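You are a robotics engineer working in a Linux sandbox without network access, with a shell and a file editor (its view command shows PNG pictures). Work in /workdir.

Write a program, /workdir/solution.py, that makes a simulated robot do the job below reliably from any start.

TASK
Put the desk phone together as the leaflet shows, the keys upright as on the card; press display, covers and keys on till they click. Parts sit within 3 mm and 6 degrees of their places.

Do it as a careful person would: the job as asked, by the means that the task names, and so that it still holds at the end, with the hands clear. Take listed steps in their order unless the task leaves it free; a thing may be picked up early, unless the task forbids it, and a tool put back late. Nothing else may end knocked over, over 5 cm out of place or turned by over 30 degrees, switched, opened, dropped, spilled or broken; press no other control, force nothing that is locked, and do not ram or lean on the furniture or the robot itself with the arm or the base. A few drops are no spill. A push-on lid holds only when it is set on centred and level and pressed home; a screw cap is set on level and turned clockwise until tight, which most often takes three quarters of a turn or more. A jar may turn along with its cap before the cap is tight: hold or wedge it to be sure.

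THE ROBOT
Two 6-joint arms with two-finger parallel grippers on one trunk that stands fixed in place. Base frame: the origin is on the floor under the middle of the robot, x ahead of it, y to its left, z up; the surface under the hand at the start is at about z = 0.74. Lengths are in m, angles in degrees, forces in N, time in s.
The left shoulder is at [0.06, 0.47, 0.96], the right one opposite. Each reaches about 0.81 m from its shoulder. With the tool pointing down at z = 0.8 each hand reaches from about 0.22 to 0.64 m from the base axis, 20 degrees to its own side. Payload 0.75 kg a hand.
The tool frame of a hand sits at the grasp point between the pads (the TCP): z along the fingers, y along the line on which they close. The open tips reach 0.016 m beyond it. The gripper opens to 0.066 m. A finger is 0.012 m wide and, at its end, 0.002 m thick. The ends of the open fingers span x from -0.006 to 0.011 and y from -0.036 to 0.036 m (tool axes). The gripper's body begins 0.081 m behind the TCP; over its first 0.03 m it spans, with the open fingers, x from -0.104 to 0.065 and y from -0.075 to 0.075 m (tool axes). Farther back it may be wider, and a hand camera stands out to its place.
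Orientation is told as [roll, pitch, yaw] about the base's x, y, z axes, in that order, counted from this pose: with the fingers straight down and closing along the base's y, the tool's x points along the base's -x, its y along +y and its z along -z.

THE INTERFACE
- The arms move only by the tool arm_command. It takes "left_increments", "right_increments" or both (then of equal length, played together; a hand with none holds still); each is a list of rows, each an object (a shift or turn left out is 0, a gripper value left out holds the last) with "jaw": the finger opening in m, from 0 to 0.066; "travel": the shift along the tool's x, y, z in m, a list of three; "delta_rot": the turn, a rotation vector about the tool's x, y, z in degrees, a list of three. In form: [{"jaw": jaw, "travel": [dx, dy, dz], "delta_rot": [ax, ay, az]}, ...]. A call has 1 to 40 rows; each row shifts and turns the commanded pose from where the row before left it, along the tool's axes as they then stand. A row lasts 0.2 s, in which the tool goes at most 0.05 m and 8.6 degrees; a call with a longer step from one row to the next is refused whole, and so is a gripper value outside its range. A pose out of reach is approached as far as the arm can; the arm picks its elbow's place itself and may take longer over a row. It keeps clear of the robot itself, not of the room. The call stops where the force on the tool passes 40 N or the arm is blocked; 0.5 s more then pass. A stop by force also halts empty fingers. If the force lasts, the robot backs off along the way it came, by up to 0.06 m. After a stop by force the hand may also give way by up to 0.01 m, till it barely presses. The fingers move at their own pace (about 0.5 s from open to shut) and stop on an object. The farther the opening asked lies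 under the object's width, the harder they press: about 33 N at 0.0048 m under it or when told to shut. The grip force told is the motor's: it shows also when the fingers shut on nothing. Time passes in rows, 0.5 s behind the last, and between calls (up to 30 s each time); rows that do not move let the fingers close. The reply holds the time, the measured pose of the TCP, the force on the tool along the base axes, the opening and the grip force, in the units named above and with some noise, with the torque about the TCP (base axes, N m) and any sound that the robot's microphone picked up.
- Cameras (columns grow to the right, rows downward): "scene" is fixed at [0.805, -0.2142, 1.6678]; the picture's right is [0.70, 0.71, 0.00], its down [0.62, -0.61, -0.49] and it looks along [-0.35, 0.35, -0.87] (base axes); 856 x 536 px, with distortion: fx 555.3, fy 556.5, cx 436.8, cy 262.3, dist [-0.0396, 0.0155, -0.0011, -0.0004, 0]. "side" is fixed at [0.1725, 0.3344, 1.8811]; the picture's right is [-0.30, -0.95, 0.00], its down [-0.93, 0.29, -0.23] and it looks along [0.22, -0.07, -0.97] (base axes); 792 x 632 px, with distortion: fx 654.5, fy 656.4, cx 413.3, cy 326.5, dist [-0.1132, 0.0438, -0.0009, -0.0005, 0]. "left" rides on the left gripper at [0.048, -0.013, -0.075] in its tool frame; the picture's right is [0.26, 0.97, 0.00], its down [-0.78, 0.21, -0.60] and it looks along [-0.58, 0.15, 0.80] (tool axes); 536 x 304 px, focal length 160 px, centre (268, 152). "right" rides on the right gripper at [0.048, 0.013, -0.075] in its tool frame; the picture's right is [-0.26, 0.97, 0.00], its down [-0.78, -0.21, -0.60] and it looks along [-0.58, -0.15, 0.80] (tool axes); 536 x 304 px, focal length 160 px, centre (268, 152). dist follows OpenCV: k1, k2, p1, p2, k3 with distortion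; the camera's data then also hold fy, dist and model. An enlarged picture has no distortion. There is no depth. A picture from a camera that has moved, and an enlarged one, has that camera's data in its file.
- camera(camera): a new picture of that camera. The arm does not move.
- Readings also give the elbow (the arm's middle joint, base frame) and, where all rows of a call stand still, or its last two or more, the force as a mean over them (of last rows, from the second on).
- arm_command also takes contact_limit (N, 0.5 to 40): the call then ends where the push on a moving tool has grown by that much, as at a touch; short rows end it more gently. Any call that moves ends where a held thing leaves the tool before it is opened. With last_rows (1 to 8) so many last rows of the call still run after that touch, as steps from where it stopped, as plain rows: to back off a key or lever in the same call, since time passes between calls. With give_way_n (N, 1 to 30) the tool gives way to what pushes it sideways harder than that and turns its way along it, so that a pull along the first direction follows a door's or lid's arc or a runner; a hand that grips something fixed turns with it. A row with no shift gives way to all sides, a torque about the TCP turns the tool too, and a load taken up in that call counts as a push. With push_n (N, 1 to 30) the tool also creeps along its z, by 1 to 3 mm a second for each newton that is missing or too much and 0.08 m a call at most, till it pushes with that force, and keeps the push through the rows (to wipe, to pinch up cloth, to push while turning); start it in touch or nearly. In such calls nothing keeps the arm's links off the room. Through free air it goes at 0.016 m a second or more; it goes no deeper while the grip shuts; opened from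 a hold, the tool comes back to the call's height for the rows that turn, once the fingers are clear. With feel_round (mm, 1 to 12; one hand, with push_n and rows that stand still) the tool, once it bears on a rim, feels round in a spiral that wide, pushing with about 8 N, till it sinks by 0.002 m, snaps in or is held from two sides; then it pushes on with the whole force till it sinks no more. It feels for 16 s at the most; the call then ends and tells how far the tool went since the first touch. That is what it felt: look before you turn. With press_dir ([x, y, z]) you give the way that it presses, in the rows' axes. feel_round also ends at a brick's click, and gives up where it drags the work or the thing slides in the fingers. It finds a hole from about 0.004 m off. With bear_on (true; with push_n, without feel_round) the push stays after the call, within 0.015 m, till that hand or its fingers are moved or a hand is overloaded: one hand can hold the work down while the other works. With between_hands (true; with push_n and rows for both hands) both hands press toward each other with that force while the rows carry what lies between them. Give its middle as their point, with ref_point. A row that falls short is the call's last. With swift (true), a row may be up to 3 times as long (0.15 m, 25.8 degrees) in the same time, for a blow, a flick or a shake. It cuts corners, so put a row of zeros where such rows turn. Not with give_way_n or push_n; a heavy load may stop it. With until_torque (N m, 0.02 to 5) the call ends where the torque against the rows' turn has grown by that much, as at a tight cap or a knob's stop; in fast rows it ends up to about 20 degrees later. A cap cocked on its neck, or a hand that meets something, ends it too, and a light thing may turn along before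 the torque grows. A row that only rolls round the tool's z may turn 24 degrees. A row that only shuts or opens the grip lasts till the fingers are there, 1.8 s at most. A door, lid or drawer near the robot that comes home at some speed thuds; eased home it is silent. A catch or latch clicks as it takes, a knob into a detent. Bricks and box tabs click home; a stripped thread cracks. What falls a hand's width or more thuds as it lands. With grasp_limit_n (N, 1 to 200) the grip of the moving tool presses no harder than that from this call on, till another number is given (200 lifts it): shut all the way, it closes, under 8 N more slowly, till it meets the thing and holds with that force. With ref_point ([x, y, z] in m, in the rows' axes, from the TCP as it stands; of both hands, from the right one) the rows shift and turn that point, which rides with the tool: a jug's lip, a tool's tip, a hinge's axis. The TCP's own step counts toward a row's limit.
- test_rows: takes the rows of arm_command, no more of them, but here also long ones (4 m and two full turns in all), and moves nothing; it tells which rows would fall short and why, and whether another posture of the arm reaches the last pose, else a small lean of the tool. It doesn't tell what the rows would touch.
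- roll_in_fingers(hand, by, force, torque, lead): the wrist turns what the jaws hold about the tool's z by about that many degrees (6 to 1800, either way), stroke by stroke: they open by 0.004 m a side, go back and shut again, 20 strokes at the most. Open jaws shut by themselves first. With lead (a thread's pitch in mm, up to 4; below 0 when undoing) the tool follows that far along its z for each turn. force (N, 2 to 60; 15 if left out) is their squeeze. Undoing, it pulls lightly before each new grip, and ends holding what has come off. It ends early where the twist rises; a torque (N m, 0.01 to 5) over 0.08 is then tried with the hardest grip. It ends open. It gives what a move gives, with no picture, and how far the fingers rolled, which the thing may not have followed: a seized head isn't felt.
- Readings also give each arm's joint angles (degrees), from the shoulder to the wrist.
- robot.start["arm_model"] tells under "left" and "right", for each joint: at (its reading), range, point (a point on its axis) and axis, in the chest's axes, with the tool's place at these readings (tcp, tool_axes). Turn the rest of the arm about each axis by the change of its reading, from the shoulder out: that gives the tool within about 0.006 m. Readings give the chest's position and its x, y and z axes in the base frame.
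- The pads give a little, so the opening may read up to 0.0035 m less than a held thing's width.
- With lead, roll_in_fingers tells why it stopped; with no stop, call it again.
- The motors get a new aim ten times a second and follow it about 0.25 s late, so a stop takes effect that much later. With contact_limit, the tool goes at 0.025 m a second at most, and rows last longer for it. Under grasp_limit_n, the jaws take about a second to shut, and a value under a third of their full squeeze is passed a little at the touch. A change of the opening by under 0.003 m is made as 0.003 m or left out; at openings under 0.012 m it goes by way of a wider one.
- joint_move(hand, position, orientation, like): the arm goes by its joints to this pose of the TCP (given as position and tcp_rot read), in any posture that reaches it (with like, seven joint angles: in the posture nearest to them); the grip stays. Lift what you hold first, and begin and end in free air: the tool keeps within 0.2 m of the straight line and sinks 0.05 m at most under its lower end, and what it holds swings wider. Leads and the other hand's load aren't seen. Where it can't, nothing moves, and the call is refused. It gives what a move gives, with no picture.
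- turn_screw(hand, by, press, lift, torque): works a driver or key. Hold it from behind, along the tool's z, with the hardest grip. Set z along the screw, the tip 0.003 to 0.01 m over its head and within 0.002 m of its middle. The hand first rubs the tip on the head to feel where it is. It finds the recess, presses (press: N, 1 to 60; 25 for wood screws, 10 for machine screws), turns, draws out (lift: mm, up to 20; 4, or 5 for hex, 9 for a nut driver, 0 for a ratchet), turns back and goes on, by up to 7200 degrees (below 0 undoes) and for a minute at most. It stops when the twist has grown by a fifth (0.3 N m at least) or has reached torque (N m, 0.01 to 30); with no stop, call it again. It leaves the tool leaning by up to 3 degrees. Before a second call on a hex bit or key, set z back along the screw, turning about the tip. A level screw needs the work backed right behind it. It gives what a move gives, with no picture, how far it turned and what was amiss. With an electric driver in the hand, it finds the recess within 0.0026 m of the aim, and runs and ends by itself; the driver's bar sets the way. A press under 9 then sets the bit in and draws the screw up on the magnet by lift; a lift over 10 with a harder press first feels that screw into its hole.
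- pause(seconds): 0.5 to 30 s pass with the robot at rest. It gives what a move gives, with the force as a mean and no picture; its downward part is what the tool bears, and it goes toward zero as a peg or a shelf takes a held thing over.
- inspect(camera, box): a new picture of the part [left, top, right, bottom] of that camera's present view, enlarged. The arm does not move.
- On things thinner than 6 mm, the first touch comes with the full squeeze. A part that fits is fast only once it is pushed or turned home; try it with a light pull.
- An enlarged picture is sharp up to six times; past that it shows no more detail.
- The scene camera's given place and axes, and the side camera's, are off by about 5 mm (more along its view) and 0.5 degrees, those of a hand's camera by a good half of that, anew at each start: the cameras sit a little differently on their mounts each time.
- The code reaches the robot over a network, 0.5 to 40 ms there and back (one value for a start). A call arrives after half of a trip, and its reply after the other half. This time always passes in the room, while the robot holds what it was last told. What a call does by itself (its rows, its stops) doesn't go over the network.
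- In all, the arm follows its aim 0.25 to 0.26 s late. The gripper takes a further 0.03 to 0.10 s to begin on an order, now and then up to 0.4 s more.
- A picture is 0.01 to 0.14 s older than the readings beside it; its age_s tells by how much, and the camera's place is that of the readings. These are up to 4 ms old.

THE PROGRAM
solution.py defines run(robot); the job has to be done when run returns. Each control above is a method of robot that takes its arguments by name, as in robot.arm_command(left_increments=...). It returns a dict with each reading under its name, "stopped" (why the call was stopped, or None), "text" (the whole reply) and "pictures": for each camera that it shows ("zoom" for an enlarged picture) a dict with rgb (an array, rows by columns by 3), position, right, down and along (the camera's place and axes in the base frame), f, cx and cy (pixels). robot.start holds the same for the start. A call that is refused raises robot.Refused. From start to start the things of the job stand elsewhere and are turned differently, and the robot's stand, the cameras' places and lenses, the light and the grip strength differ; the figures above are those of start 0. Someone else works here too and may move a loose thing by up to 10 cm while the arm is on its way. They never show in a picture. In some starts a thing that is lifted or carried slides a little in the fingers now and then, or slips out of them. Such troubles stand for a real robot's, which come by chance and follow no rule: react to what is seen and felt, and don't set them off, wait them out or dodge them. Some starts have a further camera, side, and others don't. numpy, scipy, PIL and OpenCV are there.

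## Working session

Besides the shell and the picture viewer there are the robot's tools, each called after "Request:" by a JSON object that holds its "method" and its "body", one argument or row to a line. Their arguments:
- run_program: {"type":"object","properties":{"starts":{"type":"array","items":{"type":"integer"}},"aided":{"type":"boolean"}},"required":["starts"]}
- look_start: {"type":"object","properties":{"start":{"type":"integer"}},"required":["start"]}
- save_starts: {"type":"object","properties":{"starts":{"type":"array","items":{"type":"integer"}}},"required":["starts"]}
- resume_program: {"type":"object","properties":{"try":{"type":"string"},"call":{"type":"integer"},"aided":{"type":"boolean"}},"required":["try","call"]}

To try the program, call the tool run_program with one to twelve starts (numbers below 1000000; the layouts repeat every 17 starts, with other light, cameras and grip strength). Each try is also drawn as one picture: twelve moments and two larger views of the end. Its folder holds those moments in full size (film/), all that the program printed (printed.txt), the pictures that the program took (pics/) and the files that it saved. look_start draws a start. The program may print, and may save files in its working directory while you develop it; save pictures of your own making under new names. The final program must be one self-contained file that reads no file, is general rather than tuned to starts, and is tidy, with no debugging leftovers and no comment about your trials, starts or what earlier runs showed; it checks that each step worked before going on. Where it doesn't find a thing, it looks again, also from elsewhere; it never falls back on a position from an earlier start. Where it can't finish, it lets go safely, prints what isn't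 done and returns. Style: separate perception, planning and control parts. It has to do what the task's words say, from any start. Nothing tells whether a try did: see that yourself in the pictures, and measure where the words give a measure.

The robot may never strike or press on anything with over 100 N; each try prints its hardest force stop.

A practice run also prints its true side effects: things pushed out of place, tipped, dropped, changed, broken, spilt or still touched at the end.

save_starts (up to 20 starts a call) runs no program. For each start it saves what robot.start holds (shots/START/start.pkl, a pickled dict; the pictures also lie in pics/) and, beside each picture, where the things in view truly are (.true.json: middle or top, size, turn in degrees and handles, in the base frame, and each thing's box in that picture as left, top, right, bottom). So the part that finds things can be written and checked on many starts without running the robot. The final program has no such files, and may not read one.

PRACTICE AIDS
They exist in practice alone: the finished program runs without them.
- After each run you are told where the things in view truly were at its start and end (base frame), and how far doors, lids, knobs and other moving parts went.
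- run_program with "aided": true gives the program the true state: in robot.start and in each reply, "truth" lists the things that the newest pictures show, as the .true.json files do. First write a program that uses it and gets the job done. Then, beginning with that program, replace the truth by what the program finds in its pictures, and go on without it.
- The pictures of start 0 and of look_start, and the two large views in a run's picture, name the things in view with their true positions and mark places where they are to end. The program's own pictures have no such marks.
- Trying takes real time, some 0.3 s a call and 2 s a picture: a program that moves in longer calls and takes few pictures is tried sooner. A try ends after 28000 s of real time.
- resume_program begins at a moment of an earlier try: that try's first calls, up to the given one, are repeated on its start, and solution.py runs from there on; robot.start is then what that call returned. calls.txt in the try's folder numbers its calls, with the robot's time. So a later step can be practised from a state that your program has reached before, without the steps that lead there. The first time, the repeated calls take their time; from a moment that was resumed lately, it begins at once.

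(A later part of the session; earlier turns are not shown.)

```bash
cd /workdir; cat src/h_plan.py
```

```text
# ======================================================================================
# Planning
# ======================================================================================

@dataclass(eq=False)
class Thing:
    name: str
    kind: Kind
    frame: np.ndarray = None  # where it was last seen
    lost: bool = True
    fell: bool = False  # it may lie any way up, and on top of other things
    fitted: bool = False  # it is the tub, or sits in it

    @property
    def body(self):
        return self.kind.shape, self.frame

    @property
    def corners(self):
        return carry(self.frame, self.kind.shape.corners)

    def fall(self, frame):
        self.frame, self.lost, self.fell, self.fitted = frame, True, True, False


@functools.cache
def gripper_points(opening):
    """Points on the fingers and the gripper's body, and the room that each should keep."""
    rows = [(x, side * (opening / 2 + y), 15.6 - up, 0.04 * up)
            for up in (0, 2, 4, 7, 10, 14, 19, 25, 32, 42, 54)
            for x in np.linspace(-0.8 - 0.364 * up, 8.9 + 0.194 * up, 3)
            for y in (0.1 * up, 1.5 + 0.458 * up) for side in (1, -1)]
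    rows += [(x, side * (opening / 2 + y), -51, 3) for x in (-26, 29) for y in (6, 28) for side in (1, -1)]
    rows += [(x, y, -81, 4) for x in (-104, -60, 0, 65) for y in np.linspace(-75, 75, 9)]
    rows += [(x, y, -72, 3) for x in (40, 56) for y in (-24, 0, 24)]
    rows += [(x, y, -130, 4) for x in (-125, 60) for y in (-60, 0, 60)]
    table = np.array(rows)
    return table[:, :3], table[:, 3]


class Scene:
    """What is known of the table: the things on it, and the room that is free round them."""

    NEAR_LIMIT, SIDE_LIMITS = 180.0, (-520.0, 900.0)
    LEAFLET_SLOPE = 65 * DEG

    def __init__(self):
        self.things = {name: Thing(name, kind) for name, kind in PARTS.items()}
        self.tub, self.board = self.things["tub"], self.things["board"]
        self.tub.fitted = True
        self.map, self.far_edge = None, ([0.0], [600.0])

    def use_map(self, table_map):
        self.map = table_map
        self.far_edge = (table_map.places[0, :, 1], table_map.far_edge())

    def bodies(self, without=None):
        return [thing.body for thing in self.things.values()
                if thing is not without and not (self.tub if thing.fitted else thing).lost]

    def phone(self):
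        return [thing for thing in self.things.values() if thing.fitted]

    def phone_parts(self):
        """The shapes of the tub and of all that sits in it, with their poses in the tub."""
        return [(thing.kind.shape, np.eye(4) if thing is self.tub else inverse(self.tub.frame) @ thing.frame)
                for thing in self.phone()]

    def enter(self, thing, frame):
        """Notes where a thing has been seen. What sits on it goes along."""
        for rider in self.phone():
            if rider is not thing and thing in (self.tub, self.carrier(rider)):
                rider.frame = frame @ inverse(thing.frame) @ rider.frame
        thing.frame, thing.lost, thing.fell = frame, False, False

    def base(self, thing):
        """What a part sits on."""
        return self.board if thing.kind.name in ("key", "display") else self.tub

    def place(self, thing):
        """A part's pose on what it sits on."""
        return inverse(self.base(thing).frame) @ thing.frame

    def carrier(self, thing):
        """What a fitted part is one body with: the board has some play in the tub."""
        return thing if thing is self.board else self.base(thing)

    def seats(self, thing):
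        """The poses in which a part is home."""
        base = self.base(thing)
        return same_ways(thing.kind, base.frame @ pose(np.subtract(thing.kind.seat, base.kind.seat)))

    def clearance(self, points, bodies, enough=15.0):
        """How far each point is from the bodies, the table, the leaflet and the robot's stand."""
        x, y, z = points.T
        ramp = (np.interp(y, *self.far_edge) - x) * np.sin(self.LEAFLET_SLOPE) + (z - TABLE) * np.cos(self.LEAFLET_SLOPE)
        distance = np.minimum.reduce([z - TABLE, ramp, x - self.NEAR_LIMIT, y - self.SIDE_LIMITS[0],
                                      self.SIDE_LIMITS[1] - y, np.full(len(x), enough)])
        for shape, frame in bodies:
            local = carry(inverse(frame), points)
            near = ((local > shape.low - enough) & (local < shape.high + enough)).all(1)
            if near.any():
                distance[near] = np.minimum(distance[near], shape.distance(local[near]))
        return distance

    def hand_clearance(self, tool, opening, bodies):
        points, margins = gripper_points(round(opening))
        return (self.clearance(carry(tool, points), bodies) - margins).min()

    def free_room(self, thing):
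        """For each cell of the map, how far it is from anything but that thing."""
        taken = self.map.blocked()
        for other in self.things.values():
            if other is not thing and (other is self.tub or not other.fitted):
                taken |= self.map.under(*other.body, 0)
        return cv2.distanceTransform((~taken).astype(np.uint8), cv2.DIST_L2, 5) * self.map.CELL


def same_ways(kind, frame):
    return [frame @ pose(turn=rot_z(2 * np.pi * i / kind.turns)) for i in range(kind.turns)]


@dataclass(eq=False)
class Grasp:
    tool: np.ndarray  # the tool's pose in the part's frame
    width: float
    span: float  # the least opening that goes round the part
    cost: float = 0.0

    @property
    def askew(self):
        return self.span > self.width


@functools.cache
def grasps_for(shape, grips, askew):
    """The ways to hold a part, the fingers leaning within the gripped faces; best first.

    Fingers that stand askew to the faces, or short of their middle, reach farther, but only
    serve to fetch the part.
    """
    leans = (-55, -50, -43, -36, -28) if askew else (0, -10, 10, -20, 20, -28, 28, -36, 36, -43, -50)
    skews = (-40, -28, -15, 0, 15, 28, 40) if askew else (0,)
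    grasps = []
    for grip, flip, lean, skew in itertools.product(grips, (0, 180), leans, skews):
        heading = rot_z((grip.facing + flip + skew) * DEG)
        turn = heading @ FINGERS_DOWN @ rot_y(lean * DEG)
        for short in {0, askew * grip.slack * max(1 - abs(skew) / 50, 0)}:
            tool = pose(grip.place - short * heading[:, 0] + turn @ (grip.overlap * UP - Fingers.TIP), turn)
            cost = grip.cost + (lean / 18) ** 2 + abs(skew) / 2 + 1.5 * short
            for span in np.arange(grip.width + 1, Arm.OPEN - 6, 1.5) if askew else (grip.width,):
                points, margins = gripper_points(round(span + 4))
                if (shape.distance(carry(tool, points)) - margins).min() > 0.5:
                    grasps.append(Grasp(tool, grip.width, span, cost))
                    break
    return sorted(grasps, key=lambda grasp: grasp.cost)


@functools.cache
def grasps_all_round(shape):
    """The ways to hold a small part however it lies: by any two faces, and from any side."""
    grasps = []
    for solid, quarter, lean, overlap in itertools.product(shape.solids, QUARTER_TURNS, range(-45, 45, 9), (2, -1.5)):
        turn, width = quarter @ rot_y(lean * DEG), np.abs(quarter[:, 1]) @ (solid.high - solid.low)
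        tool = pose((solid.low + solid.high) / 2 + turn @ (overlap * UP - Fingers.TIP), turn)
        points, margins = gripper_points(round(width + 4))
        if width < Arm.OPEN - 10 and (shape.distance(carry(tool, points)) - margins).min() > 0.5:
            grasps.append(Grasp(tool, width, width, 2 - overlap))
    return grasps


@functools.cache
def seat_grasps(name):
    """The grasps that have room at a part's seat, among the parts that are fitted before it."""
    kind = PARTS[name]
    earlier = [PARTS[other] for other in ("tub", *ORDER[:ORDER.index(name)])]

    def has_room(grasp):
        points, margins = gripper_points(round(grasp.span + 3))
        points = carry(grasp.tool, points) + kind.seat
        return all((other.shape.distance(points - other.seat) - margins).min() > -0.5 for other in earlier)

    return [grasp for grasp in grasps_for(kind.shape, kind.grips, False) if has_room(grasp)]


@dataclass
class Plan:
    """A hand takes a part that lies at `start` by a grasp, and leaves it at `end`."""
    cost: float
    side: str = None
    grasp: Grasp = None
    start: np.ndarray = None
    end: np.ndarray = None
    home: bool = False


class Planner:
    """Chooses grasps, places to set things down, places to look from and ways through the air."""

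    RELAY_COST, TURN_COST = 4.0, 30.0

    def __init__(self, scene, hands):
        self.scene, self.hands = scene, hands

    def reach_cost(self, side, tool, seated):
        """How near the arm's limits a pose is. At a seat it needs some room to press."""
        room = self.hands[side].room(tool) / DEG - (3.2 if seated else 0)
        return np.where(room > 0.3, 40 / (np.abs(room) + 2.5), np.inf)

    def pose_cost(self, side, thing, grasp, frame, seated):
        """How awkward it is to hold a part at a pose, and to open the fingers there."""
        tool = frame @ grasp.tool
        cost = self.reach_cost(side, tool, seated)
        if cost == np.inf:
            return np.inf
        opening = min(grasp.span + (3 if seated else 6), Arm.OPEN)
        clear = self.scene.hand_clearance(tool, opening, self.scene.bodies(thing))
        steep = seated * max(np.arccos(min(-tool[2, 2], 1)) / DEG - 20, 0) / 2.2
        return cost + steep + 6 / (clear + 1.5) + (tool[2, 1] / 0.2) ** 2 if clear > -0.5 else np.inf

    def can_seat(self, side, load, seat):
        """Whether a part that may have slid in the fingers can still be brought to its seat."""
        tool = seat @ inverse(load.held)
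        deeper = (carry(seat @ load.grasp.tool, Fingers.TIP) - carry(tool, Fingers.TIP))[2]
        clear = self.scene.hand_clearance(tool, load.grasp.span, self.scene.bodies(load.thing))
        note("    can seat: deeper %.1f clear %.1f" % (deeper, clear))  #D
        return self.hands[side].room(tool) > 0.5 * DEG and clear > (0.2 if deeper > 2.5 else -1.3)

    def best_way(self, side, thing, grasp, frames, seated=False):
        return min(((self.pose_cost(side, thing, grasp, frame, seated), frame) for frame in frames),
                   key=lambda pair: pair[0], default=(np.inf, None))

    def options(self, thing, frames, grasps=None, seated=False):
        """A plan for each hand and grasp that can hold a part at one of the poses; best first."""
        found = []
        for side, grasp in itertools.product(self.hands, grasps or grasps_for(thing.kind.shape, thing.kind.grips, False)):
            cost, frame = self.best_way(side, thing, grasp, frames, seated)
            if cost < np.inf:
                found.append(Plan(cost + grasp.cost, side, grasp, frame, frame))
        return sorted(found, key=lambda plan: plan.cost)

    def direct(self, thing, frame, endings):
        """The best plan that takes a part from a pose straight to its seat."""
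        best = Plan(np.inf)
        for ending in endings:
            if ending.cost + 1 < best.cost:
                more, start = self.best_way(ending.side, thing, ending.grasp, same_ways(thing.kind, frame))
                if ending.cost + more < best.cost:
                    best = replace(ending, cost=ending.cost + more, start=start, home=True)
        return best

    def spots(self, thing, sides, count, face=np.eye(4)):
        """Poses in which a part could lie clear of all else, within easy reach of the given arms."""
        table_map, shape = self.scene.map, thing.kind.shape
        places, room = table_map.places[..., :2], self.scene.free_room(thing)
        reach = np.max([norm(places - self.hands[side].kinematics.shoulder[:2]) for side in sides], 0)
        worth = (np.minimum(room - shape.high[:2].min(), 40) - 0.3 * np.maximum(reach - 530, 0)
                 - 0.02 * norm(places - thing.frame[:2, 3]) - 0.4 * np.maximum(300 - places[..., 0], 0))
        worth[room < shape.high[:2].min() + 6] = -np.inf
        frames = []
        while count and worth.max() > -np.inf:
            spot, count = places[np.unravel_index(worth.argmax(), worth.shape)], count - 1
            worth[norm(places - spot) < 60] = -np.inf
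            turned = [flat_pose(*spot, TABLE, yaw * 30 * DEG) @ face
                      for yaw in range(12 if turns_to_go(face) else 12 // thing.kind.turns)]
            frames += [frame for frame in turned if room[table_map.under(shape, frame, 0)].min() > 6]
        return frames

    def plan(self, thing):
        """Takes a part to its seat, or else to a spot from which it can be taken there."""
        best = Plan(np.inf) if turns_to_go(thing.frame) else self.onward(thing)
        return self.righting(thing) if best.side is None and thing.kind.tumbles else best

    def onward(self, thing):
        """The same for a part that is upright."""
        endings = self.options(thing, self.scene.seats(thing), seated=True)
        best = self.direct(thing, thing.frame, endings)
        if not endings or best.cost < endings[0].cost + self.RELAY_COST + 6:
            return best
        ways = same_ways(thing.kind, thing.frame)
        starts = self.options(thing, ways)
        if not starts or starts[0].cost > 16:
            starts += self.options(thing, ways, grasps_for(thing.kind.shape, thing.kind.grips, True))
            starts.sort(key=lambda plan: plan.cost)
        for side in self.hands:
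            mine = [start for start in starts if start.side == side][:4]
            for end in self.spots(thing, {side, endings[0].side}, 7) if mine else ():
                onward = self.direct(thing, end, endings[:8]).cost + self.RELAY_COST
                for start in mine:
                    if onward + start.cost < best.cost:
                        more, way = self.best_way(side, thing, start.grasp, same_ways(thing.kind, end))
                        if onward + start.cost + more < best.cost:
                            best = replace(start, cost=onward + start.cost + more, end=way)
        return best

    def righting(self, thing):
        """Takes a part that has tumbled to a clear spot, and turns it as far toward upright as may be."""
        shape, best = thing.kind.shape, Plan(np.inf)
        grasps = grasps_all_round(shape)
        faces = [raised(shape.resting(shape.turned(turn)), -TABLE) for turn in thing.kind.faces]
        standing = [(face, [grasp for grasp in grasps if self.scene.hand_clearance(
            shifted(face, (400, 0, TABLE)) @ grasp.tool, grasp.span + 6, ()) > 1]) for face in faces]
        starts = self.options(thing, same_ways(thing.kind, thing.frame), grasps)
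        for face, fitting in standing:
            stage, mine = turns_to_go(face), [start for start in starts if start.grasp in fitting][:6]
            turning = [grasp for other, good in standing if turns_to_go(other) < stage for grasp in good if grasp in fitting]
            for end in self.spots(thing, [mine[0].side], 6, face) if mine and self.TURN_COST * stage < best.cost else ():
                cost, start = min(((start.cost + self.pose_cost(start.side, thing, start.grasp, end, False), start)
                                   for start in mine), key=lambda pair: pair[0])
                cost += self.TURN_COST * stage
                if stage and cost < best.cost:
                    cost += min((plan.cost for plan in self.options(thing, [end], turning)), default=np.inf)
                if cost < best.cost:
                    best = replace(start, cost=cost, end=end)
        return best

    def seat_costs(self, tub):
        """How awkward to reach the seats that are still empty would be, with the tub at a pose."""
        costs = []
        for thing in self.scene.things.values():
            if not thing.fitted:
                grasps = seat_grasps(thing.name)
                tools = tub @ pose(thing.kind.seat) @ np.array([grasp.tool for grasp in grasps])
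                reach = np.min([self.reach_cost(side, tools, True) for side in self.hands], 0)
                costs.append(min((reach + [grasp.cost for grasp in grasps]).min(), 40))
        return np.array(costs)

    def tub_shift(self):
        """A plan to slide the tub a little, if some of its seats are hard to reach where it stands."""
        tub, costs = self.scene.tub, self.seat_costs(self.scene.tub.frame)
        if costs.max() < 9:
            return None
        room, ends = self.scene.free_room(tub), []
        for x, y, yaw in itertools.product(range(-36, 37, 12), range(-36, 37, 12), (0, -10, 10, -20, 20)):
            way = [shifted(tub.frame, (share * x, share * y, 0)) @ pose(turn=rot_z(share * yaw * DEG)) for share in (1, 0.5)]
            if np.hypot(x, y) < 39 and all(room[self.scene.map.under(TUB, frame, 0)].min() > 3 for frame in way):
                after = self.seat_costs(way[0])
                ends.append((after.max() + after.mean() + np.hypot(x, y) / 40 + abs(yaw) / 24, way[0]))
        starts = self.options(tub, [tub.frame])
        for cost, end in sorted(ends, key=lambda pair: pair[0]):
            for start in starts if cost < costs.max() + costs.mean() - 1.5 else ():
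                if self.reach_cost(start.side, end @ start.grasp.tool, False) < 6:
                    return replace(start, end=end)
        return None

    def resting_place(self, side, thing, grasp):
        """A pose on the table at which a hand can leave the part that it holds, if there is one."""
        frames = [way for frame in self.spots(thing, [side], 6) for way in same_ways(thing.kind, frame)]
        cost, frame = self.best_way(side, thing, grasp, frames)
        return frame if cost < np.inf else None

    def opening(self, thing, grasp, frame, least):
        """The widest useful opening of the fingers round a part at a pose."""
        bodies = [*self.scene.bodies(thing), (thing.kind.shape, frame)]
        openings = {play: min(grasp.span + 2 * play, Arm.OPEN) for play in (9, 7, 5, 4, 3, 2, least) if play >= least}
        room = {play: self.scene.hand_clearance(frame @ grasp.tool, opening, bodies) for play, opening in openings.items()}
        no_worse = room[least] - 0.1 if thing.kind.shape.lies_flat(frame) else np.inf
        return openings[next((play for play in openings if room[play] > min(1 + play / 4, no_worse)), least)]

    def pressing(self, point, working):
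        """An arm, and a pose of its tool with the fingertips on a point."""
        choices = []
        for side, lean, yaw in itertools.product(self.hands, (0, -15, -28, -40), (0, -25, 25)):
            hand = self.hands[side]
            x, y, _ = point - hand.kinematics.shoulder
            turn = rot_z(np.arctan2(y, x) + yaw * DEG) @ FINGERS_DOWN @ rot_y(lean * DEG)
            tool = pose(point - turn @ Fingers.CORNER, turn)
            awkward = 40 * DEG / max(hand.room(tool), 1e-3) + (lean / 18) ** 2 + abs(yaw) / 50 + 2 * (side != working)
            choices.append((awkward, side, tool))
        return min(choices, key=lambda choice: choice[0])[1:]

    def viewpoint(self, target, distance, sides, swerve=0.0):
        """An arm, and a pose of its tool, that show a target from as nearly above as may be."""
        for slant, side in itertools.product(np.array([10, 22, 34, 45, 55]) * DEG, sides):
            hand = self.hands[side]
            back = rot_z(swerve) @ unit((hand.kinematics.shoulder - target) * (1, 1, 0))
            for lean, facing in ((slant, back), (-slant, back), (slant, np.array([-1.0, 0, 0]))):
                tool = hand.aimed(target + distance * (np.sin(lean) * back + np.cos(lean) * UP), target, facing)
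                if hand.room(tool) > 6 * DEG and self.scene.hand_clearance(tool, Arm.OPEN, self.scene.bodies()) > 9:
                    return side, tool
        return None, None

    def side_view(self, target, distance, bearing, sides):
        """An arm, and a pose of its tool, that show a target aslant from a given side."""
        for slant, side, turn in itertools.product((40, 30, 18, 5), sides, (0, 50, -50, 100, -100, 180)):
            hand = self.hands[side]
            eye = target + distance * (rot_z(bearing) @ rot_y(slant * DEG))[:, 2]
            tool = hand.aimed(eye, target, rot_z(turn * DEG) @ unit((hand.kinematics.shoulder - target) * (1, 1, 0)))
            if hand.room(tool) > 6 * DEG and self.scene.hand_clearance(tool, Arm.OPEN, self.scene.bodies()) > 9:
                return side, tool
        return self.viewpoint(target, distance, sides, 0.6 * np.sin(bearing))

    def outlook(self, side, blank, thing, held, seat):
        """A pose over a seat from which the phone shows well past the carried part."""
        hand, shape = self.hands[side], thing.kind.shape
        phone = [part.body for part in self.scene.phone()]
        view, best = blank.behind(shape, blank.tool @ held), (-np.inf, raised(seat, 50) @ inverse(held))
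        asides = [(0, 0, 0)] + [rot_z(turn * 45 * DEG)[:, 0] * far for turn in range(8) for far in (60, 120)]
        for aside, height in itertools.product(asides, (50, 90)):
            tool = shifted(seat, aside + height * UP) @ inverse(held)
            load = carry(tool @ held, shape.corners)
            if hand.room(tool) < 2 * DEG or min(self.scene.hand_clearance(tool, 40, ()), self.scene.clearance(load, ()).min()) < 8:
                continue
            view.camera = tool @ hand.mount
            points, along, weight, *_ = visible_edges(view, phone)
            slopes = pixel_slopes(view, points, across_edges(view, points, along)[2], seat[:3, 3])
            doubt = np.linalg.inv((slopes.T * weight / 6) @ slopes + np.linalg.inv(spread(3, (0.4, 0.4, 2))))
            worth = -np.sqrt(doubt[0, 0] + doubt[1, 1] + 80**2 * doubt[5, 5]) - 0.002 * (norm(np.array(aside)) + height)
            best = max(best, (worth, tool), key=lambda pair: pair[0])
        return best[1]

    def route(self, side, start, goal, opening, load=None):
        """Joint angles along a clear way: straight up, across as low as is safe, straight down."""
        hand, bodies = self.hands[side], self.scene.bodies(load and load.thing)
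        points, margins = gripper_points(round(opening))
        if load:
            more = carry(load.held, load.thing.kind.shape.points[::7])
            points, margins = np.vstack([points, more]), np.r_[margins, np.zeros(len(more))]
        best = (-np.inf, None)
        for height, inward in ((55, 0), (75, 0), (55, 1), (110, 0), (90, 1), (160, 1)):
            a, b = (raised(tool, max(TABLE + height - carry(tool, points)[:, 2].min(), 0)) for tool in (start, goal))
            stops = [hand.joints(a), hand.joints(b)]
            if inward:
                via = hand.joints(pose(hand.kinematics.shoulder + (400, 0, max(a[2, 3], b[2, 3]) - 960), FINGERS_DOWN))
                via[[0, 5]] = np.mean(stops, 0)[[0, 5]]
                stops.insert(1, via)
            across = [q for ends in zip(stops, stops[1:]) for q in hand.swing(*ends)]
            least = [(self.scene.clearance(carry(hand.tool(q), points), bodies) - margins).min()
                     for q in (stops[0], *across)]
            spare = min(least) - min(least[0], least[-1], 10) + 2
            path = [*(hand.line(start, a, 30) if a[2, 3] > start[2, 3] + 1 else ()), *across,
                    *(hand.line(b, goal, 25) if b[2, 3] > goal[2, 3] + 1 else ())]
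            best = max(best, (spare, path), key=lambda pair: pair[0])
            if spare > 0:
                break
        return best[1]
```

```bash
cd /workdir; cat src/d_fit.py src/f_detect.py; cat dev/sol_dev.py
```

```text
# ======================================================================================
# Perception
# ======================================================================================

class View:
    """A picture without distortion, and its camera's pose in the frame that fits work in."""

    def __init__(self, picture, camera=None):
        self.rgb = picture["rgb"]
        self.f, self.centre = picture["f"], np.array([picture["cx"], picture["cy"]]) - 0.5
        self.size = np.array(self.rgb.shape[1::-1])
        self.camera = camera_pose(picture) if camera is None else camera
        self.covered = np.zeros(self.rgb.shape[:2], bool)
        self.maps, self._tones = None, {}

    @property
    def eye(self):
        return self.camera[:3, 3]

    def pixels(self, points):
        local = (points - self.eye) @ self.camera[:3, :3]
        return self.f * local[..., :2] / np.maximum(local[..., 2:], 1e-3) + self.centre

    def rays(self, pixels):
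        flat = (np.asarray(pixels, float) - self.centre) / self.f
        return np.concatenate([flat, np.ones_like(flat[..., :1])], -1) @ self.camera[:3, :3].T

    def shows(self, pixels, margin=2):
        inside = ((pixels >= margin) & (pixels <= self.size - 1 - margin)).all(-1)
        column, row = np.moveaxis(np.clip(pixels, 0, self.size - 1).round().astype(int), -1, 0)
        return inside & ~self.covered[row, column]

    def behind(self, shape, frame):
        """The same view with all that a body covers, and a little more, left out."""
        rows, columns = np.mgrid[1:self.size[1]:3, 1:self.size[0]:3]
        ends = self.eye + 900 * self.rays(np.c_[columns.ravel(), rows.ravel()])
        hidden = shape.hides(*(carry(inverse(frame), points) for points in (self.eye, ends)))
        mask = cv2.resize(hidden.reshape(rows.shape).astype(np.uint8), None, fx=3, fy=3, interpolation=cv2.INTER_NEAREST)
        view = copy.copy(self)
        view.maps, view.covered = None, self.covered.copy()
        common = tuple(slice(n) for n in np.minimum(mask.shape, self.covered.shape))
        view.covered[common] |= cv2.dilate(mask, np.ones((5, 5), np.uint8))[common] > 0
        return view

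    def tones(self, blur):
        """The picture on a scale where a step means the same in light and in shade."""
        if blur not in self._tones:
            smooth = cv2.GaussianBlur(self.rgb.astype(np.float32), (0, 0), blur)
            self._tones[blur] = np.log(smooth + np.float32(40))
        return self._tones[blur]


def camera_pose(picture):
    axes = np.array([picture["right"], picture["down"], picture["along"]], float).T
    return pose(1000 * np.array(picture["position"]), Rotation.from_matrix(axes).as_matrix())


def sample(image, pixels):
    pixels = np.asarray(pixels, np.float32)
    return cv2.remap(image, pixels[..., 0], pixels[..., 1], cv2.INTER_LINEAR,
                     borderMode=cv2.BORDER_REPLICATE)


def visible_edges(view, bodies, screens=()):
    """Edge samples of (shape, pose) bodies that neither they nor the screens hide."""
    found = []
    for number, (shape, frame) in enumerate(bodies):
        points, probes, weight, step = shape.edges_from(carry(inverse(frame), view.eye))
        points, probes = carry(frame, points), carry(frame, probes)
        keep = np.flatnonzero((weight > 0) & view.shows(view.pixels(points)))
        for other, place in (*bodies, *screens):
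            back = inverse(place)
            keep = keep[~other.hides(carry(back, view.eye), carry(back, probes[keep]))]
        found.append((points[keep], shape.along[keep] @ frame[:3, :3].T, weight[keep], step[keep],
                      np.c_[np.full(len(keep), number), keep]))
    return [np.concatenate(column) for column in zip(*found)]


def across_edges(view, points, along):
    """Pixels of edge samples, and unit steps along and across the edge in the picture."""
    pixels = view.pixels(points)
    tangent = unit(view.pixels(points + 0.2 * along) - pixels)
    return pixels, tangent, tangent[:, ::-1] * (1, -1)


def steps_across(view, pixels, tangent, normal, kinds, reach):
    """The four clearest colour steps across each sample: their offsets and strengths."""
    stride = 0.5 if reach <= 4 else 1.0
    offsets = np.arange(-reach - 2 * stride, reach + 2.1 * stride, stride)
    line = pixels[:, None] + offsets[None, :, None] * normal[:, None]
    tones = view.tones(0.8 if reach <= 8 else 1.3)
    profile = sum(sample(tones, line + k * tangent[:, None]) for k in (-3, -1.5, 0, 1.5, 3)) / 5
    change = (profile[:, 2:] - profile[:, :-2]) / (2 * stride)
    grey = change.mean(-1, keepdims=True)
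    slope = np.select([kinds[:, None] == HUE, kinds[:, None] == LIT],
                      [3 * norm(change - grey), 2.5 * np.maximum(grey[..., 0], 0)], norm(change))
    before, here, after = slope[:, :-2], slope[:, 1:-1], slope[:, 2:]
    peak = np.where((here > before) & (here >= after) & view.shows(line[:, 2:-2], 1), here, 0)
    best = np.argsort(-peak, 1)[:, :4]
    before, here, after, peak = (np.take_along_axis(v, best, 1) for v in (before, here, after, peak))
    fine = 0.5 * (before - after) / np.minimum(before - 2 * here + after, -1e-9)
    strength = peak**2 / (peak**2 + 0.05**2) * (0.25 + 0.75 * peak / (peak.max(1, keepdims=True) + 1e-9))
    return offsets[2:-2][best] + np.clip(fine, -0.5, 0.5) * stride, strength


def nearest_step(offsets, strength, moved, sigma):
    """Residual to the step that each sample most likely belongs to, and the trust in it."""
    miss = offsets - moved[:, None]
    like = strength * np.exp(-0.5 * (miss / sigma) ** 2)
    total = like.sum(1)
    return (like * miss).sum(1) / (total + 1e-9), total / (total + 0.15)


def pixel_slopes(view, points, normal, pivot):
    """How far a sample moves across its edge for a shift, and for a turn about the pivot."""
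    local = (points - view.eye) @ view.camera[:3, :3]
    slope = np.c_[normal, -(normal * local[:, :2]).sum(1) / local[:, 2]] * (view.f / local[:, 2:])
    slope = slope @ view.camera[:3, :3].T
    return np.c_[slope, np.cross(points - pivot, slope)]


@dataclass
class Fit:
    """The rigid motion that lays bodies onto their pictures, and how well it does."""
    motion: np.ndarray
    support: float = 0.0  # share of the visible edge samples that found their edge
    samples: float = 0.0
    information: np.ndarray = field(default_factory=lambda: np.zeros((6, 6)))


def spread(shift, turn_degrees, axes=np.eye(3)):
    """Covariance of a motion about its pivot, from standard deviations along given axes."""
    both = np.kron(np.eye(2), axes[:3, :3])
    sigma = np.r_[np.broadcast_to(shift, 3), np.broadcast_to(turn_degrees, 3) * DEG]
    return both @ np.diag(sigma**2) @ both.T


def motion_from(step, pivot):
    return shifted(turned_about(pivot, step[3:]), step[:3])


def step_from(motion, pivot):
    return np.r_[carry(motion, pivot) - pivot, rot_vector(motion)]


def refine(views, bodies, pivot, prior, screens=(), start=np.eye(4), reaches=(9, 5, 3)):
    """Pulls the bodies' edges onto the pictures' nearest steps, ever more narrowly."""
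    fit, stiffness = Fit(start), np.linalg.inv(prior)
    for reach in reaches:
        moved = [(shape, fit.motion @ frame) for shape, frame in bodies]
        centre, found = carry(fit.motion, pivot), []
        for view in views:
            points, along, weight, kinds, _ = visible_edges(view, moved, screens)
            if len(points):
                pixels, tangent, normal = across_edges(view, points, along)
                found.append((*steps_across(view, pixels, tangent, normal, kinds, reach),
                              pixel_slopes(view, points, normal, centre), weight))
        if not found:
            return Fit(fit.motion)
        offsets, strength, slopes, weight = (np.concatenate(column) for column in zip(*found))
        so_far, step = step_from(fit.motion, pivot), np.zeros(6)
        for sigma in np.geomspace(reach / 2, max(reach / 5, 0.8), 5):
            miss, trust = nearest_step(offsets, strength, slopes @ step, sigma)
            weighted = slopes.T * (trust * weight / (6 * sigma**2))
            information = weighted @ slopes
            step += np.linalg.solve(information + stiffness, weighted @ miss - stiffness @ (so_far + step))
        fit = Fit(motion_from(step, centre) @ fit.motion, trust @ weight / weight.sum(),
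                  weight.sum(), information)
    return fit


def edge_maps(view):
    """For eight directions, how clearly a step runs through each pixel; and wider spreads."""
    tones = view.tones(1.0)
    gx, gy = cv2.Sobel(tones, -1, 1, 0, scale=1 / 8), cv2.Sobel(tones, -1, 0, 1, scale=1 / 8)
    xx, xy, yy = (cv2.transform(v, np.ones((1, 3))) for v in (gx * gx, gx * gy, gy * gy))
    power = np.sqrt((xx - yy) ** 2 + 4 * xy**2)
    clear = power / (power + np.float32(0.035**2))
    blind = view.covered.copy()
    blind[[0, -1]], blind[:, [0, -1]] = True, True
    cosine, sine = (xx - yy) / (power + 1e-9), 2 * xy / (power + 1e-9)
    maps = {1: [], 2: [], 4: []}
    for angle in np.arange(8) * np.pi / 4:
        layer = clear * np.maximum(2 * (cosine * np.float32(np.cos(angle)) + sine * np.float32(np.sin(angle))) - 1, 0)
        layer[blind] = 0
        for level, stack in maps.items():
            if level > 1:
                layer = cv2.dilate(layer, np.ones((3, 3), np.uint8))[::2, ::2]
            stack.append(cv2.GaussianBlur(layer, (0, 0), 1.0))
    for level, stack in maps.items():
        maps[level] = np.array(stack)
        maps[level][:, blind[::level, ::level]] = 0.2
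    return maps


def evenly(weight, count):
    return np.searchsorted(np.cumsum(weight), (np.arange(count) + 0.5) / count * weight.sum())


def clearness(view, points, along, frames, level):
    """For each of many poses of some edge samples, how clearly a step runs along each sample."""
    if view.maps is None:
        view.maps = edge_maps(view)
    ends = np.c_[np.vstack([points, points + along]), np.ones(2 * len(points))].T
    local = np.float32(inverse(view.camera)[:3] @ frames) @ np.float32(ends)
    scale = np.float32(view.f) / np.maximum(local[:, 2], 1)
    (u, u2), (v, v2) = (np.split(local[:, i] * scale + np.float32(view.centre[i]), 2, 1) for i in (0, 1))
    direction = (np.arctan2(u - u2, v2 - v) * (8 / np.pi) + 16.5).astype(int) % 8
    maps = view.maps[level]
    row = np.clip(v / level + 0.5, 0, maps.shape[1] - 1).astype(int)
    column = np.clip(u / level + 0.5, 0, maps.shape[2] - 1).astype(int)
    return maps[direction, row, column]


def search(view, bodies, pivot, prior, screens=(), keep=3):
    """The likeliest motions within a wide prior, by trying many and narrowing down."""
    points, along, weight, *_ = visible_edges(view, bodies, screens)
    if len(points) < 12:
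        return []
    points, along = points[evenly(weight, 120)], along[evenly(weight, 120)]
    slopes = pixel_slopes(view, points, across_edges(view, points, along)[2], pivot)
    stiffness, random = np.linalg.inv(prior), np.random.default_rng(0)

    def scores(steps, level):
        frames = poses(pivot + steps[:, :3], Rotation.from_rotvec(steps[:, 3:]).as_matrix())
        return clearness(view, points - pivot, along, frames, level).mean(1) - 0.004 * ((steps @ stiffness) * steps).sum(1)

    def apart(steps, count, pixels):
        images, picked = steps @ slopes.T, []
        left = np.ones(len(steps), bool)
        while left.any() and len(picked) < count:
            picked.append(left.argmax())
            left &= ((images - images[picked[-1]]) ** 2).mean(1) > pixels**2
        return steps[picked]

    steps = random.multivariate_normal(np.zeros(6), 1.4 * prior, 2500)
    for level, jitter, parents in ((4, 7, 30), (4, 4, 24), (2, 3, 16), (2, 2, 10), (1, 1.2, 6)):
        steps = apart(steps[np.argsort(-scores(steps, level))[:300]], parents, jitter)
        near = np.linalg.inv(3 * stiffness + 4 * slopes.T @ slopes / len(slopes) / jitter**2)
        children = np.repeat(steps, 50, 0) + random.multivariate_normal(np.zeros(6), near, 50 * len(steps))
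        steps = np.vstack([steps, children])
    steps = apart(steps[np.argsort(-scores(steps, 1))], keep, 3)
    return [motion_from(step, pivot) for step in steps]


def locate(views, bodies, pivot, prior, screens=()):
    """Searches the first view widely, then refines the best guesses on all views."""
    starts = search(views[0], bodies, pivot, prior, screens)
    fits = [refine(views, bodies, pivot, prior, screens, start, (6, 3)) for start in starts]
    if not fits:
        return Fit(np.eye(4))
    best = max(fits, key=lambda fit: fit.support)
    return refine(views, bodies, pivot, prior, screens, best.motion, (4, 3))


def explain_away(view, bodies, pivot):
    """Sets a view's camera right by known bodies and leaves their edges out, so that only the new shows."""
    fit = locate([view], bodies, pivot, spread(2.5, 0.8))
    if fit.support > 0.55 and fit.samples > 40:
        view.camera = inverse(fit.motion) @ view.camera
        points, along, *_ = visible_edges(view, bodies)
        lines = np.stack([view.pixels(points + way * along) for way in (-1.2, 1.2)], 1).round().astype(np.int32)
        width = round(max(1.5 * view.f / norm(view.eye - pivot), 4))
        view.covered, view.maps = cv2.polylines(view.covered.astype(np.uint8), lines, False, 1, width) > 0, None
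    return view


def sift(views, shape, frames):
    """The best few of very many poses of a shape's middle, each improved by trying others near it."""
    chosen, random = evenly(shape.weight, 56), np.random.default_rng(0)
    faces = shape.first[chosen], shape.second[chosen]
    points = shape.points[chosen] - 0.3 * shape.soft[chosen, None] * sum(faces) - shape.middle

    def score(view, frames, level):
        eyes = np.einsum("ni,nij->nj", view.eye - frames[:, :3, 3], frames[:, :3, :3])
        shown = np.maximum(*(eyes @ face.T - (face * points).sum(1) for face in faces)) > 10
        return (shown * (clearness(view, points, shape.along[chosen], frames, level) - 0.25)).sum(1)

    def scores(frames, level):
        batches = np.array_split(frames, len(frames) // 2000 + 1)
        return np.concatenate([sum(score(view, batch, level) for view in views) for batch in batches])

    pixel = np.mean([norm(view.eye - frames[0, :3, 3]) / view.f for view in views])
    for level, jitter, keep in ((4, 4, 600), (4, 3, 300), (4, 2, 150), (2, 2, 80), (2, 1.2, 40), (2, 1, 20)):
        frames = frames[np.argsort(-scores(frames, level))[:keep]]
        steps = random.normal(0, jitter * pixel, (40, 6)) * (np.arange(40) > 0)[:, None]
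        near = frames[:, None] @ poses(steps[:, :3], Rotation.from_rotvec(steps[:, 3:] / norm(points).mean()).as_matrix())
        frames = near[np.arange(len(near)), scores(near.reshape(-1, 4, 4), level).reshape(len(near), -1).argmax(1)]
    return frames[np.argsort(-scores(frames, 2))]


class Verdict:
    """A shape laid on each of several views by itself, since the cameras' places are not exact."""

    def __init__(self, views, shape, frame, screens, doubt, fitter=refine):
        pivot = carry(frame, shape.middle)
        prior = spread(doubt, min(3 * doubt, 70 * doubt / norm(shape.high[:2])))
        fits = [fitter([view], [(shape, frame)], pivot, prior, screens) for view in views]
        found = np.array([fit.support * fit.samples for fit in fits]) + 1e-6
        samples = sum(fit.samples for fit in fits)
        self.frames = [fit.motion @ frame for fit in fits]
        self.frame = motion_from(np.average([step_from(fit.motion, pivot) for fit in fits], 0, found), pivot) @ frame
        self.support = found.sum() / (samples + 0.05 * shape.weight.sum())
        self.evidence = (self.support - 0.4) * samples


def tints(view, pixels):
    """Lightness, blueness and greenness at pixels, on a scale of ratios."""
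    r, g, b = np.moveaxis(np.log(sample(view.rgb, pixels) + np.float32(15)), -1, 0)
    return np.stack([(r + g + b) / 3, b - r, g - (r + b) / 2], -1)


class TableMap:
    """The table from above, merged from many views: where it is bare, and what tints lie on it."""

    CELL = 3.0
    LOW, HIGH = np.array([150.0, -620.0]), np.array([870.0, 916.0])

    def __init__(self, views):
        x, y = np.meshgrid(*(np.arange(a, b, self.CELL) for a, b in zip(self.LOW, self.HIGH)), indexing="ij")
        self.places = np.stack([x, y, np.full_like(x, TABLE + 8)], -1)
        total, bare, tint = np.zeros(x.shape) + 1e-9, np.zeros(x.shape), np.zeros(self.places.shape)
        for view in views:
            pixels, steep = view.pixels(self.places), unit(view.eye - self.places)[..., 2]
            weight = view.shows(pixels) * (steep > 0.5) * steep**8
            seen = tints(view, pixels)
            near = seen[weight > 0.03]
            if len(near) < 300:
                continue
            blue = near[:, 1] - 2 * np.abs(near[:, 2] - np.median(near[:, 2]))
            seen -= np.median(near[blue > np.percentile(blue, 95) - 0.13], 0)
            unlike = np.hypot(np.minimum(seen[..., 1], 0), 1.3 * seen[..., 2])
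            total += weight
            bare += weight * np.clip((0.24 - unlike) / 0.1, 0, 1)
            tint += weight[..., None] * seen
        self.seen = total > 1e-3
        self.taken = np.clip((0.6 - bare / total) / 0.45, 0, 1).astype(np.float32)
        self.tint = (tint / total[..., None]).astype(np.float32)
        self.claimed = np.zeros(x.shape, bool)

    def under(self, shape, frame, margin):
        """The cells that a part's bounds, grown by a margin, lie over."""
        corners = carry(frame, shape.corners + margin * np.sign(shape.corners - shape.middle))
        cells = (16 * (corners[:, :2] - self.LOW) / self.CELL)[:, ::-1].round().astype(np.int32)
        return cv2.fillConvexPoly(np.zeros(self.taken.shape, np.uint8), cv2.convexHull(cells), 1, shift=4) > 0

    def claim(self, shape, frame):
        self.claimed |= self.under(shape, frame, 4)

    def block(self, shape, frame):
        cells = self.under(shape, frame, 15)
        self.taken[cells], self.claimed[cells] = 1, False

    def candidates(self, shape, tint):
        """Poses at which an unclaimed patch has a part's footprint and tint, best first."""
        size = (shape.high - shape.low)[:2]
        half = int(norm(size) / 2 / self.CELL) + 5
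        steps = np.arange(-half, half + 1) * self.CELL
        offsets = np.stack([*np.meshgrid(steps, steps, indexing="ij"), np.zeros((len(steps),) * 2)], -1)
        beyond = (np.abs(offsets[..., :2]) - size / 2).max(-1)
        inside, around = shape.plan_distance(offsets) < -1.5, (beyond > 4) & (beyond < 11)
        pattern = (inside / inside.sum() - around / around.sum()).astype(np.float32)
        taken = np.where(self.claimed, 0, self.taken)
        spectrum = rfft2(np.roll(taken, (-half, -half), (0, 1)))
        best, best_yaw = np.zeros_like(taken), np.zeros_like(taken)
        for yaw in np.linspace(0, 360, int(max(size) / 3.5), False):
            turned = cv2.warpAffine(pattern, cv2.getRotationMatrix2D((half, half), yaw, 1), pattern.shape)
            score = irfft2(spectrum * rfft2(turned[::-1, ::-1], taken.shape))
            best_yaw[score > best], best = yaw * DEG, np.maximum(score, best)
        found = []
        while len(found) < 30 and best.max() > 0.5:
            cell = np.unravel_index(best.argmax(), best.shape)
            frame = flat_pose(*self.places[cell][:2], TABLE, float(best_yaw[cell]))
            cells = self.under(shape, frame, -2.5)
            seen = np.average(self.tint[cells], 0, taken[cells] + 1e-6)
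            unlike = norm((seen - tint) * (0.6, 1, 1)) if tint else 0
            found.append((best[cell] - max(unlike - 0.2, 0), frame))
            best[self.under(shape, frame, min(size) / 2)] = -1
        return [frame for score, frame in sorted(found, key=lambda pair: -pair[0]) if score > 0.4]

    def blocked(self):
        """Cells off the table or under something large that is no part, as the leaflet is."""
        unknown = ((self.taken > 0.5) & ~self.claimed).astype(np.uint8)
        return cv2.morphologyEx(unknown, cv2.MORPH_OPEN, np.ones((9, 9), np.uint8)) > 0

    def far_edge(self):
        """For each y of the map, the x at which the free top ends on the far side."""
        x = self.places[..., 0]
        return minimum_filter1d(np.where(self.blocked() & (x > 560), x, self.HIGH[0]).min(0), 11)


def read_key(view, frame):
    """A key's name, and its pose turned so that the print is upright; no name if in doubt."""
    y, x = np.mgrid[7.4:-7.4:178j, -6.9:6.9:166j]
    pixels = view.pixels(carry(frame, np.stack([x, y, np.full_like(x, KEY.high[2])], -1)))
    grey = cv2.resize(sample(view.rgb, pixels).astype(np.float32).mean(-1), (83, 89), interpolation=cv2.INTER_AREA)
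    paper = cv2.blur(cv2.morphologyEx(grey, cv2.MORPH_CLOSE, np.ones((15, 15), np.uint8)), (7, 7))
    ink = cv2.GaussianBlur(np.clip(0.92 - grey / (paper + 1), 0, 1), (0, 0), 1.2)
    matches = sorted(((cv2.matchTemplate(ink[::way, ::way].copy(), cells, cv2.TM_CCOEFF_NORMED).max(), label, way)
                      for label, cells in key_prints().items() for way in (1, -1)), reverse=True)
    score, label, way = matches[0]
    rival = next(match[0] for match in matches if match[1] != label)
    note("  read", label, way, "%.3f %.3f" % (score, score - rival))  #D
    keep_face(ink[::way, ::way], label, score)  #D
    sure = score > 0.85 and score - rival > 0.012
    return f"key {label}" if sure else None, frame @ pose(turn=rot_z(np.pi * (way < 0)))
import sys; sys.path.insert(0,'/workdir/dev')
from lib import *
```

```bash
cd /workdir; python3 dev/build.py; awk 'length>120{print FILENAME":"FNR": "length}' dev/built.py | wc -l; awk 'length>120{print FNR": "$0}' dev/built.py; cat dev/ed.py; cat dev/lib.py
```

```text
undefined set()
unused defs []
unused in edges_from {'eye'}
unused in hides {'eye'}
lines 2563 longest 131
19
550:     return replace(KINDS["key"], shape=Shape(KEY.solids, spacing=0.9, strokes=strokes), turns=1 if label.isdigit() else 2,
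597:         mask = cv2.resize(hidden.reshape(rows.shape).astype(np.uint8), None, fx=3, fy=3, interpolation=cv2.INTER_NEAREST)
785:         return clearness(view, points - pivot, along, frames, level).mean(1) - 0.004 * ((steps @ stiffness) * steps).sum(1)
846:         near = frames[:, None] @ poses(steps[:, :3], Rotation.from_rotvec(steps[:, 3:] / norm(points).mean()).as_matrix())
1249:         self.link.call("joint_move", hand=self.side, position=(told[:3, 3] / 1000).tolist(), orientation=angles.tolist())
1428:         ramp = (np.interp(y, *self.far_edge) - x) * np.sin(self.LEAFLET_SLOPE) + (z - TABLE) * np.cos(self.LEAFLET_SLOPE)
1567:         for side, grasp in itertools.product(self.hands, grasps or grasps_for(thing.kind.shape, thing.kind.grips, False)):
1637:             turning = [grasp for other, good in standing if turns_to_go(other) < stage for grasp in good if grasp in fitting]
1638:             for end in self.spots(thing, [mine[0].side], 6, face) if mine and self.TURN_COST * stage < best.cost else ():
1666:             way = [shifted(tub.frame, (share * x, share * y, 0)) @ pose(turn=rot_z(share * yaw * DEG)) for share in (1, 0.5)]
1687:         room = {play: self.scene.hand_clearance(frame @ grasp.tool, opening, bodies) for play, opening in openings.items()}
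1733:             if hand.room(tool) < 2 * DEG or min(self.scene.hand_clearance(tool, 40, ()), self.scene.clearance(load, ()).min()) < 8:
1843:             self.arms, key=lambda side: norm(self.arms[side].hand.kinematics.shoulder - target) - 120 * (side == self.working))
1979:         turns = (0, 45, 90, 135) if size < 20 else (0, 90, 180, 270) if size > 130 else (0, 180)[:3 - min(kind.turns, 2)]
1982:         fits = [(locate([view], [(part, start @ place) for part, place in parts], carry(start, shape.middle), prior), start)
2022:             yaws, tilts = (random.normal(0, np.multiply(sigma, DEG), (count, 3)) for sigma in ((0, 0, yaw), (tilt, tilt, 0)))
2067:         return None, max(verdicts, key=lambda verdict: verdict.support - 0.12 * max(facing(view, verdict.frame) for view in views))
2185:         return max(((frame - fit.motion @ start)[2, 3] for fit, start in fits if fit.support > credible), default=np.inf)
2254:         fit = locate([view], [part.body for part in phone], pivot, spread((doubt, doubt, 1.2), (0.4, 0.4, doubt / 3)), screens)
def sub(f,a,b):
    f='/workdir/src/'+{'a':'a_geometry','b':'b_shapes','c':'c_parts','d':'d_fit','e':'e_hand','f':'f_detect','g':'g_control','h':'h_plan','i':'i_crew','j':'j_work','k':'k_run'}[f]+'.py'
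    s=open(f).read(); assert s.count(a)==1,(f,s.count(a),a); open(f,'w').write(s.replace(a,b))
import os; os.environ["OMP_NUM_THREADS"]="1"; os.environ["OPENBLAS_NUM_THREADS"]="1"
import sys,pickle,glob,time
for _f in sorted(glob.glob('/workdir/src/*.py')): exec(compile(open(_f).read(),_f,'exec'))
exec(compile(open('/workdir/dev/debug.py').read(),'/workdir/dev/debug.py','exec'))
```

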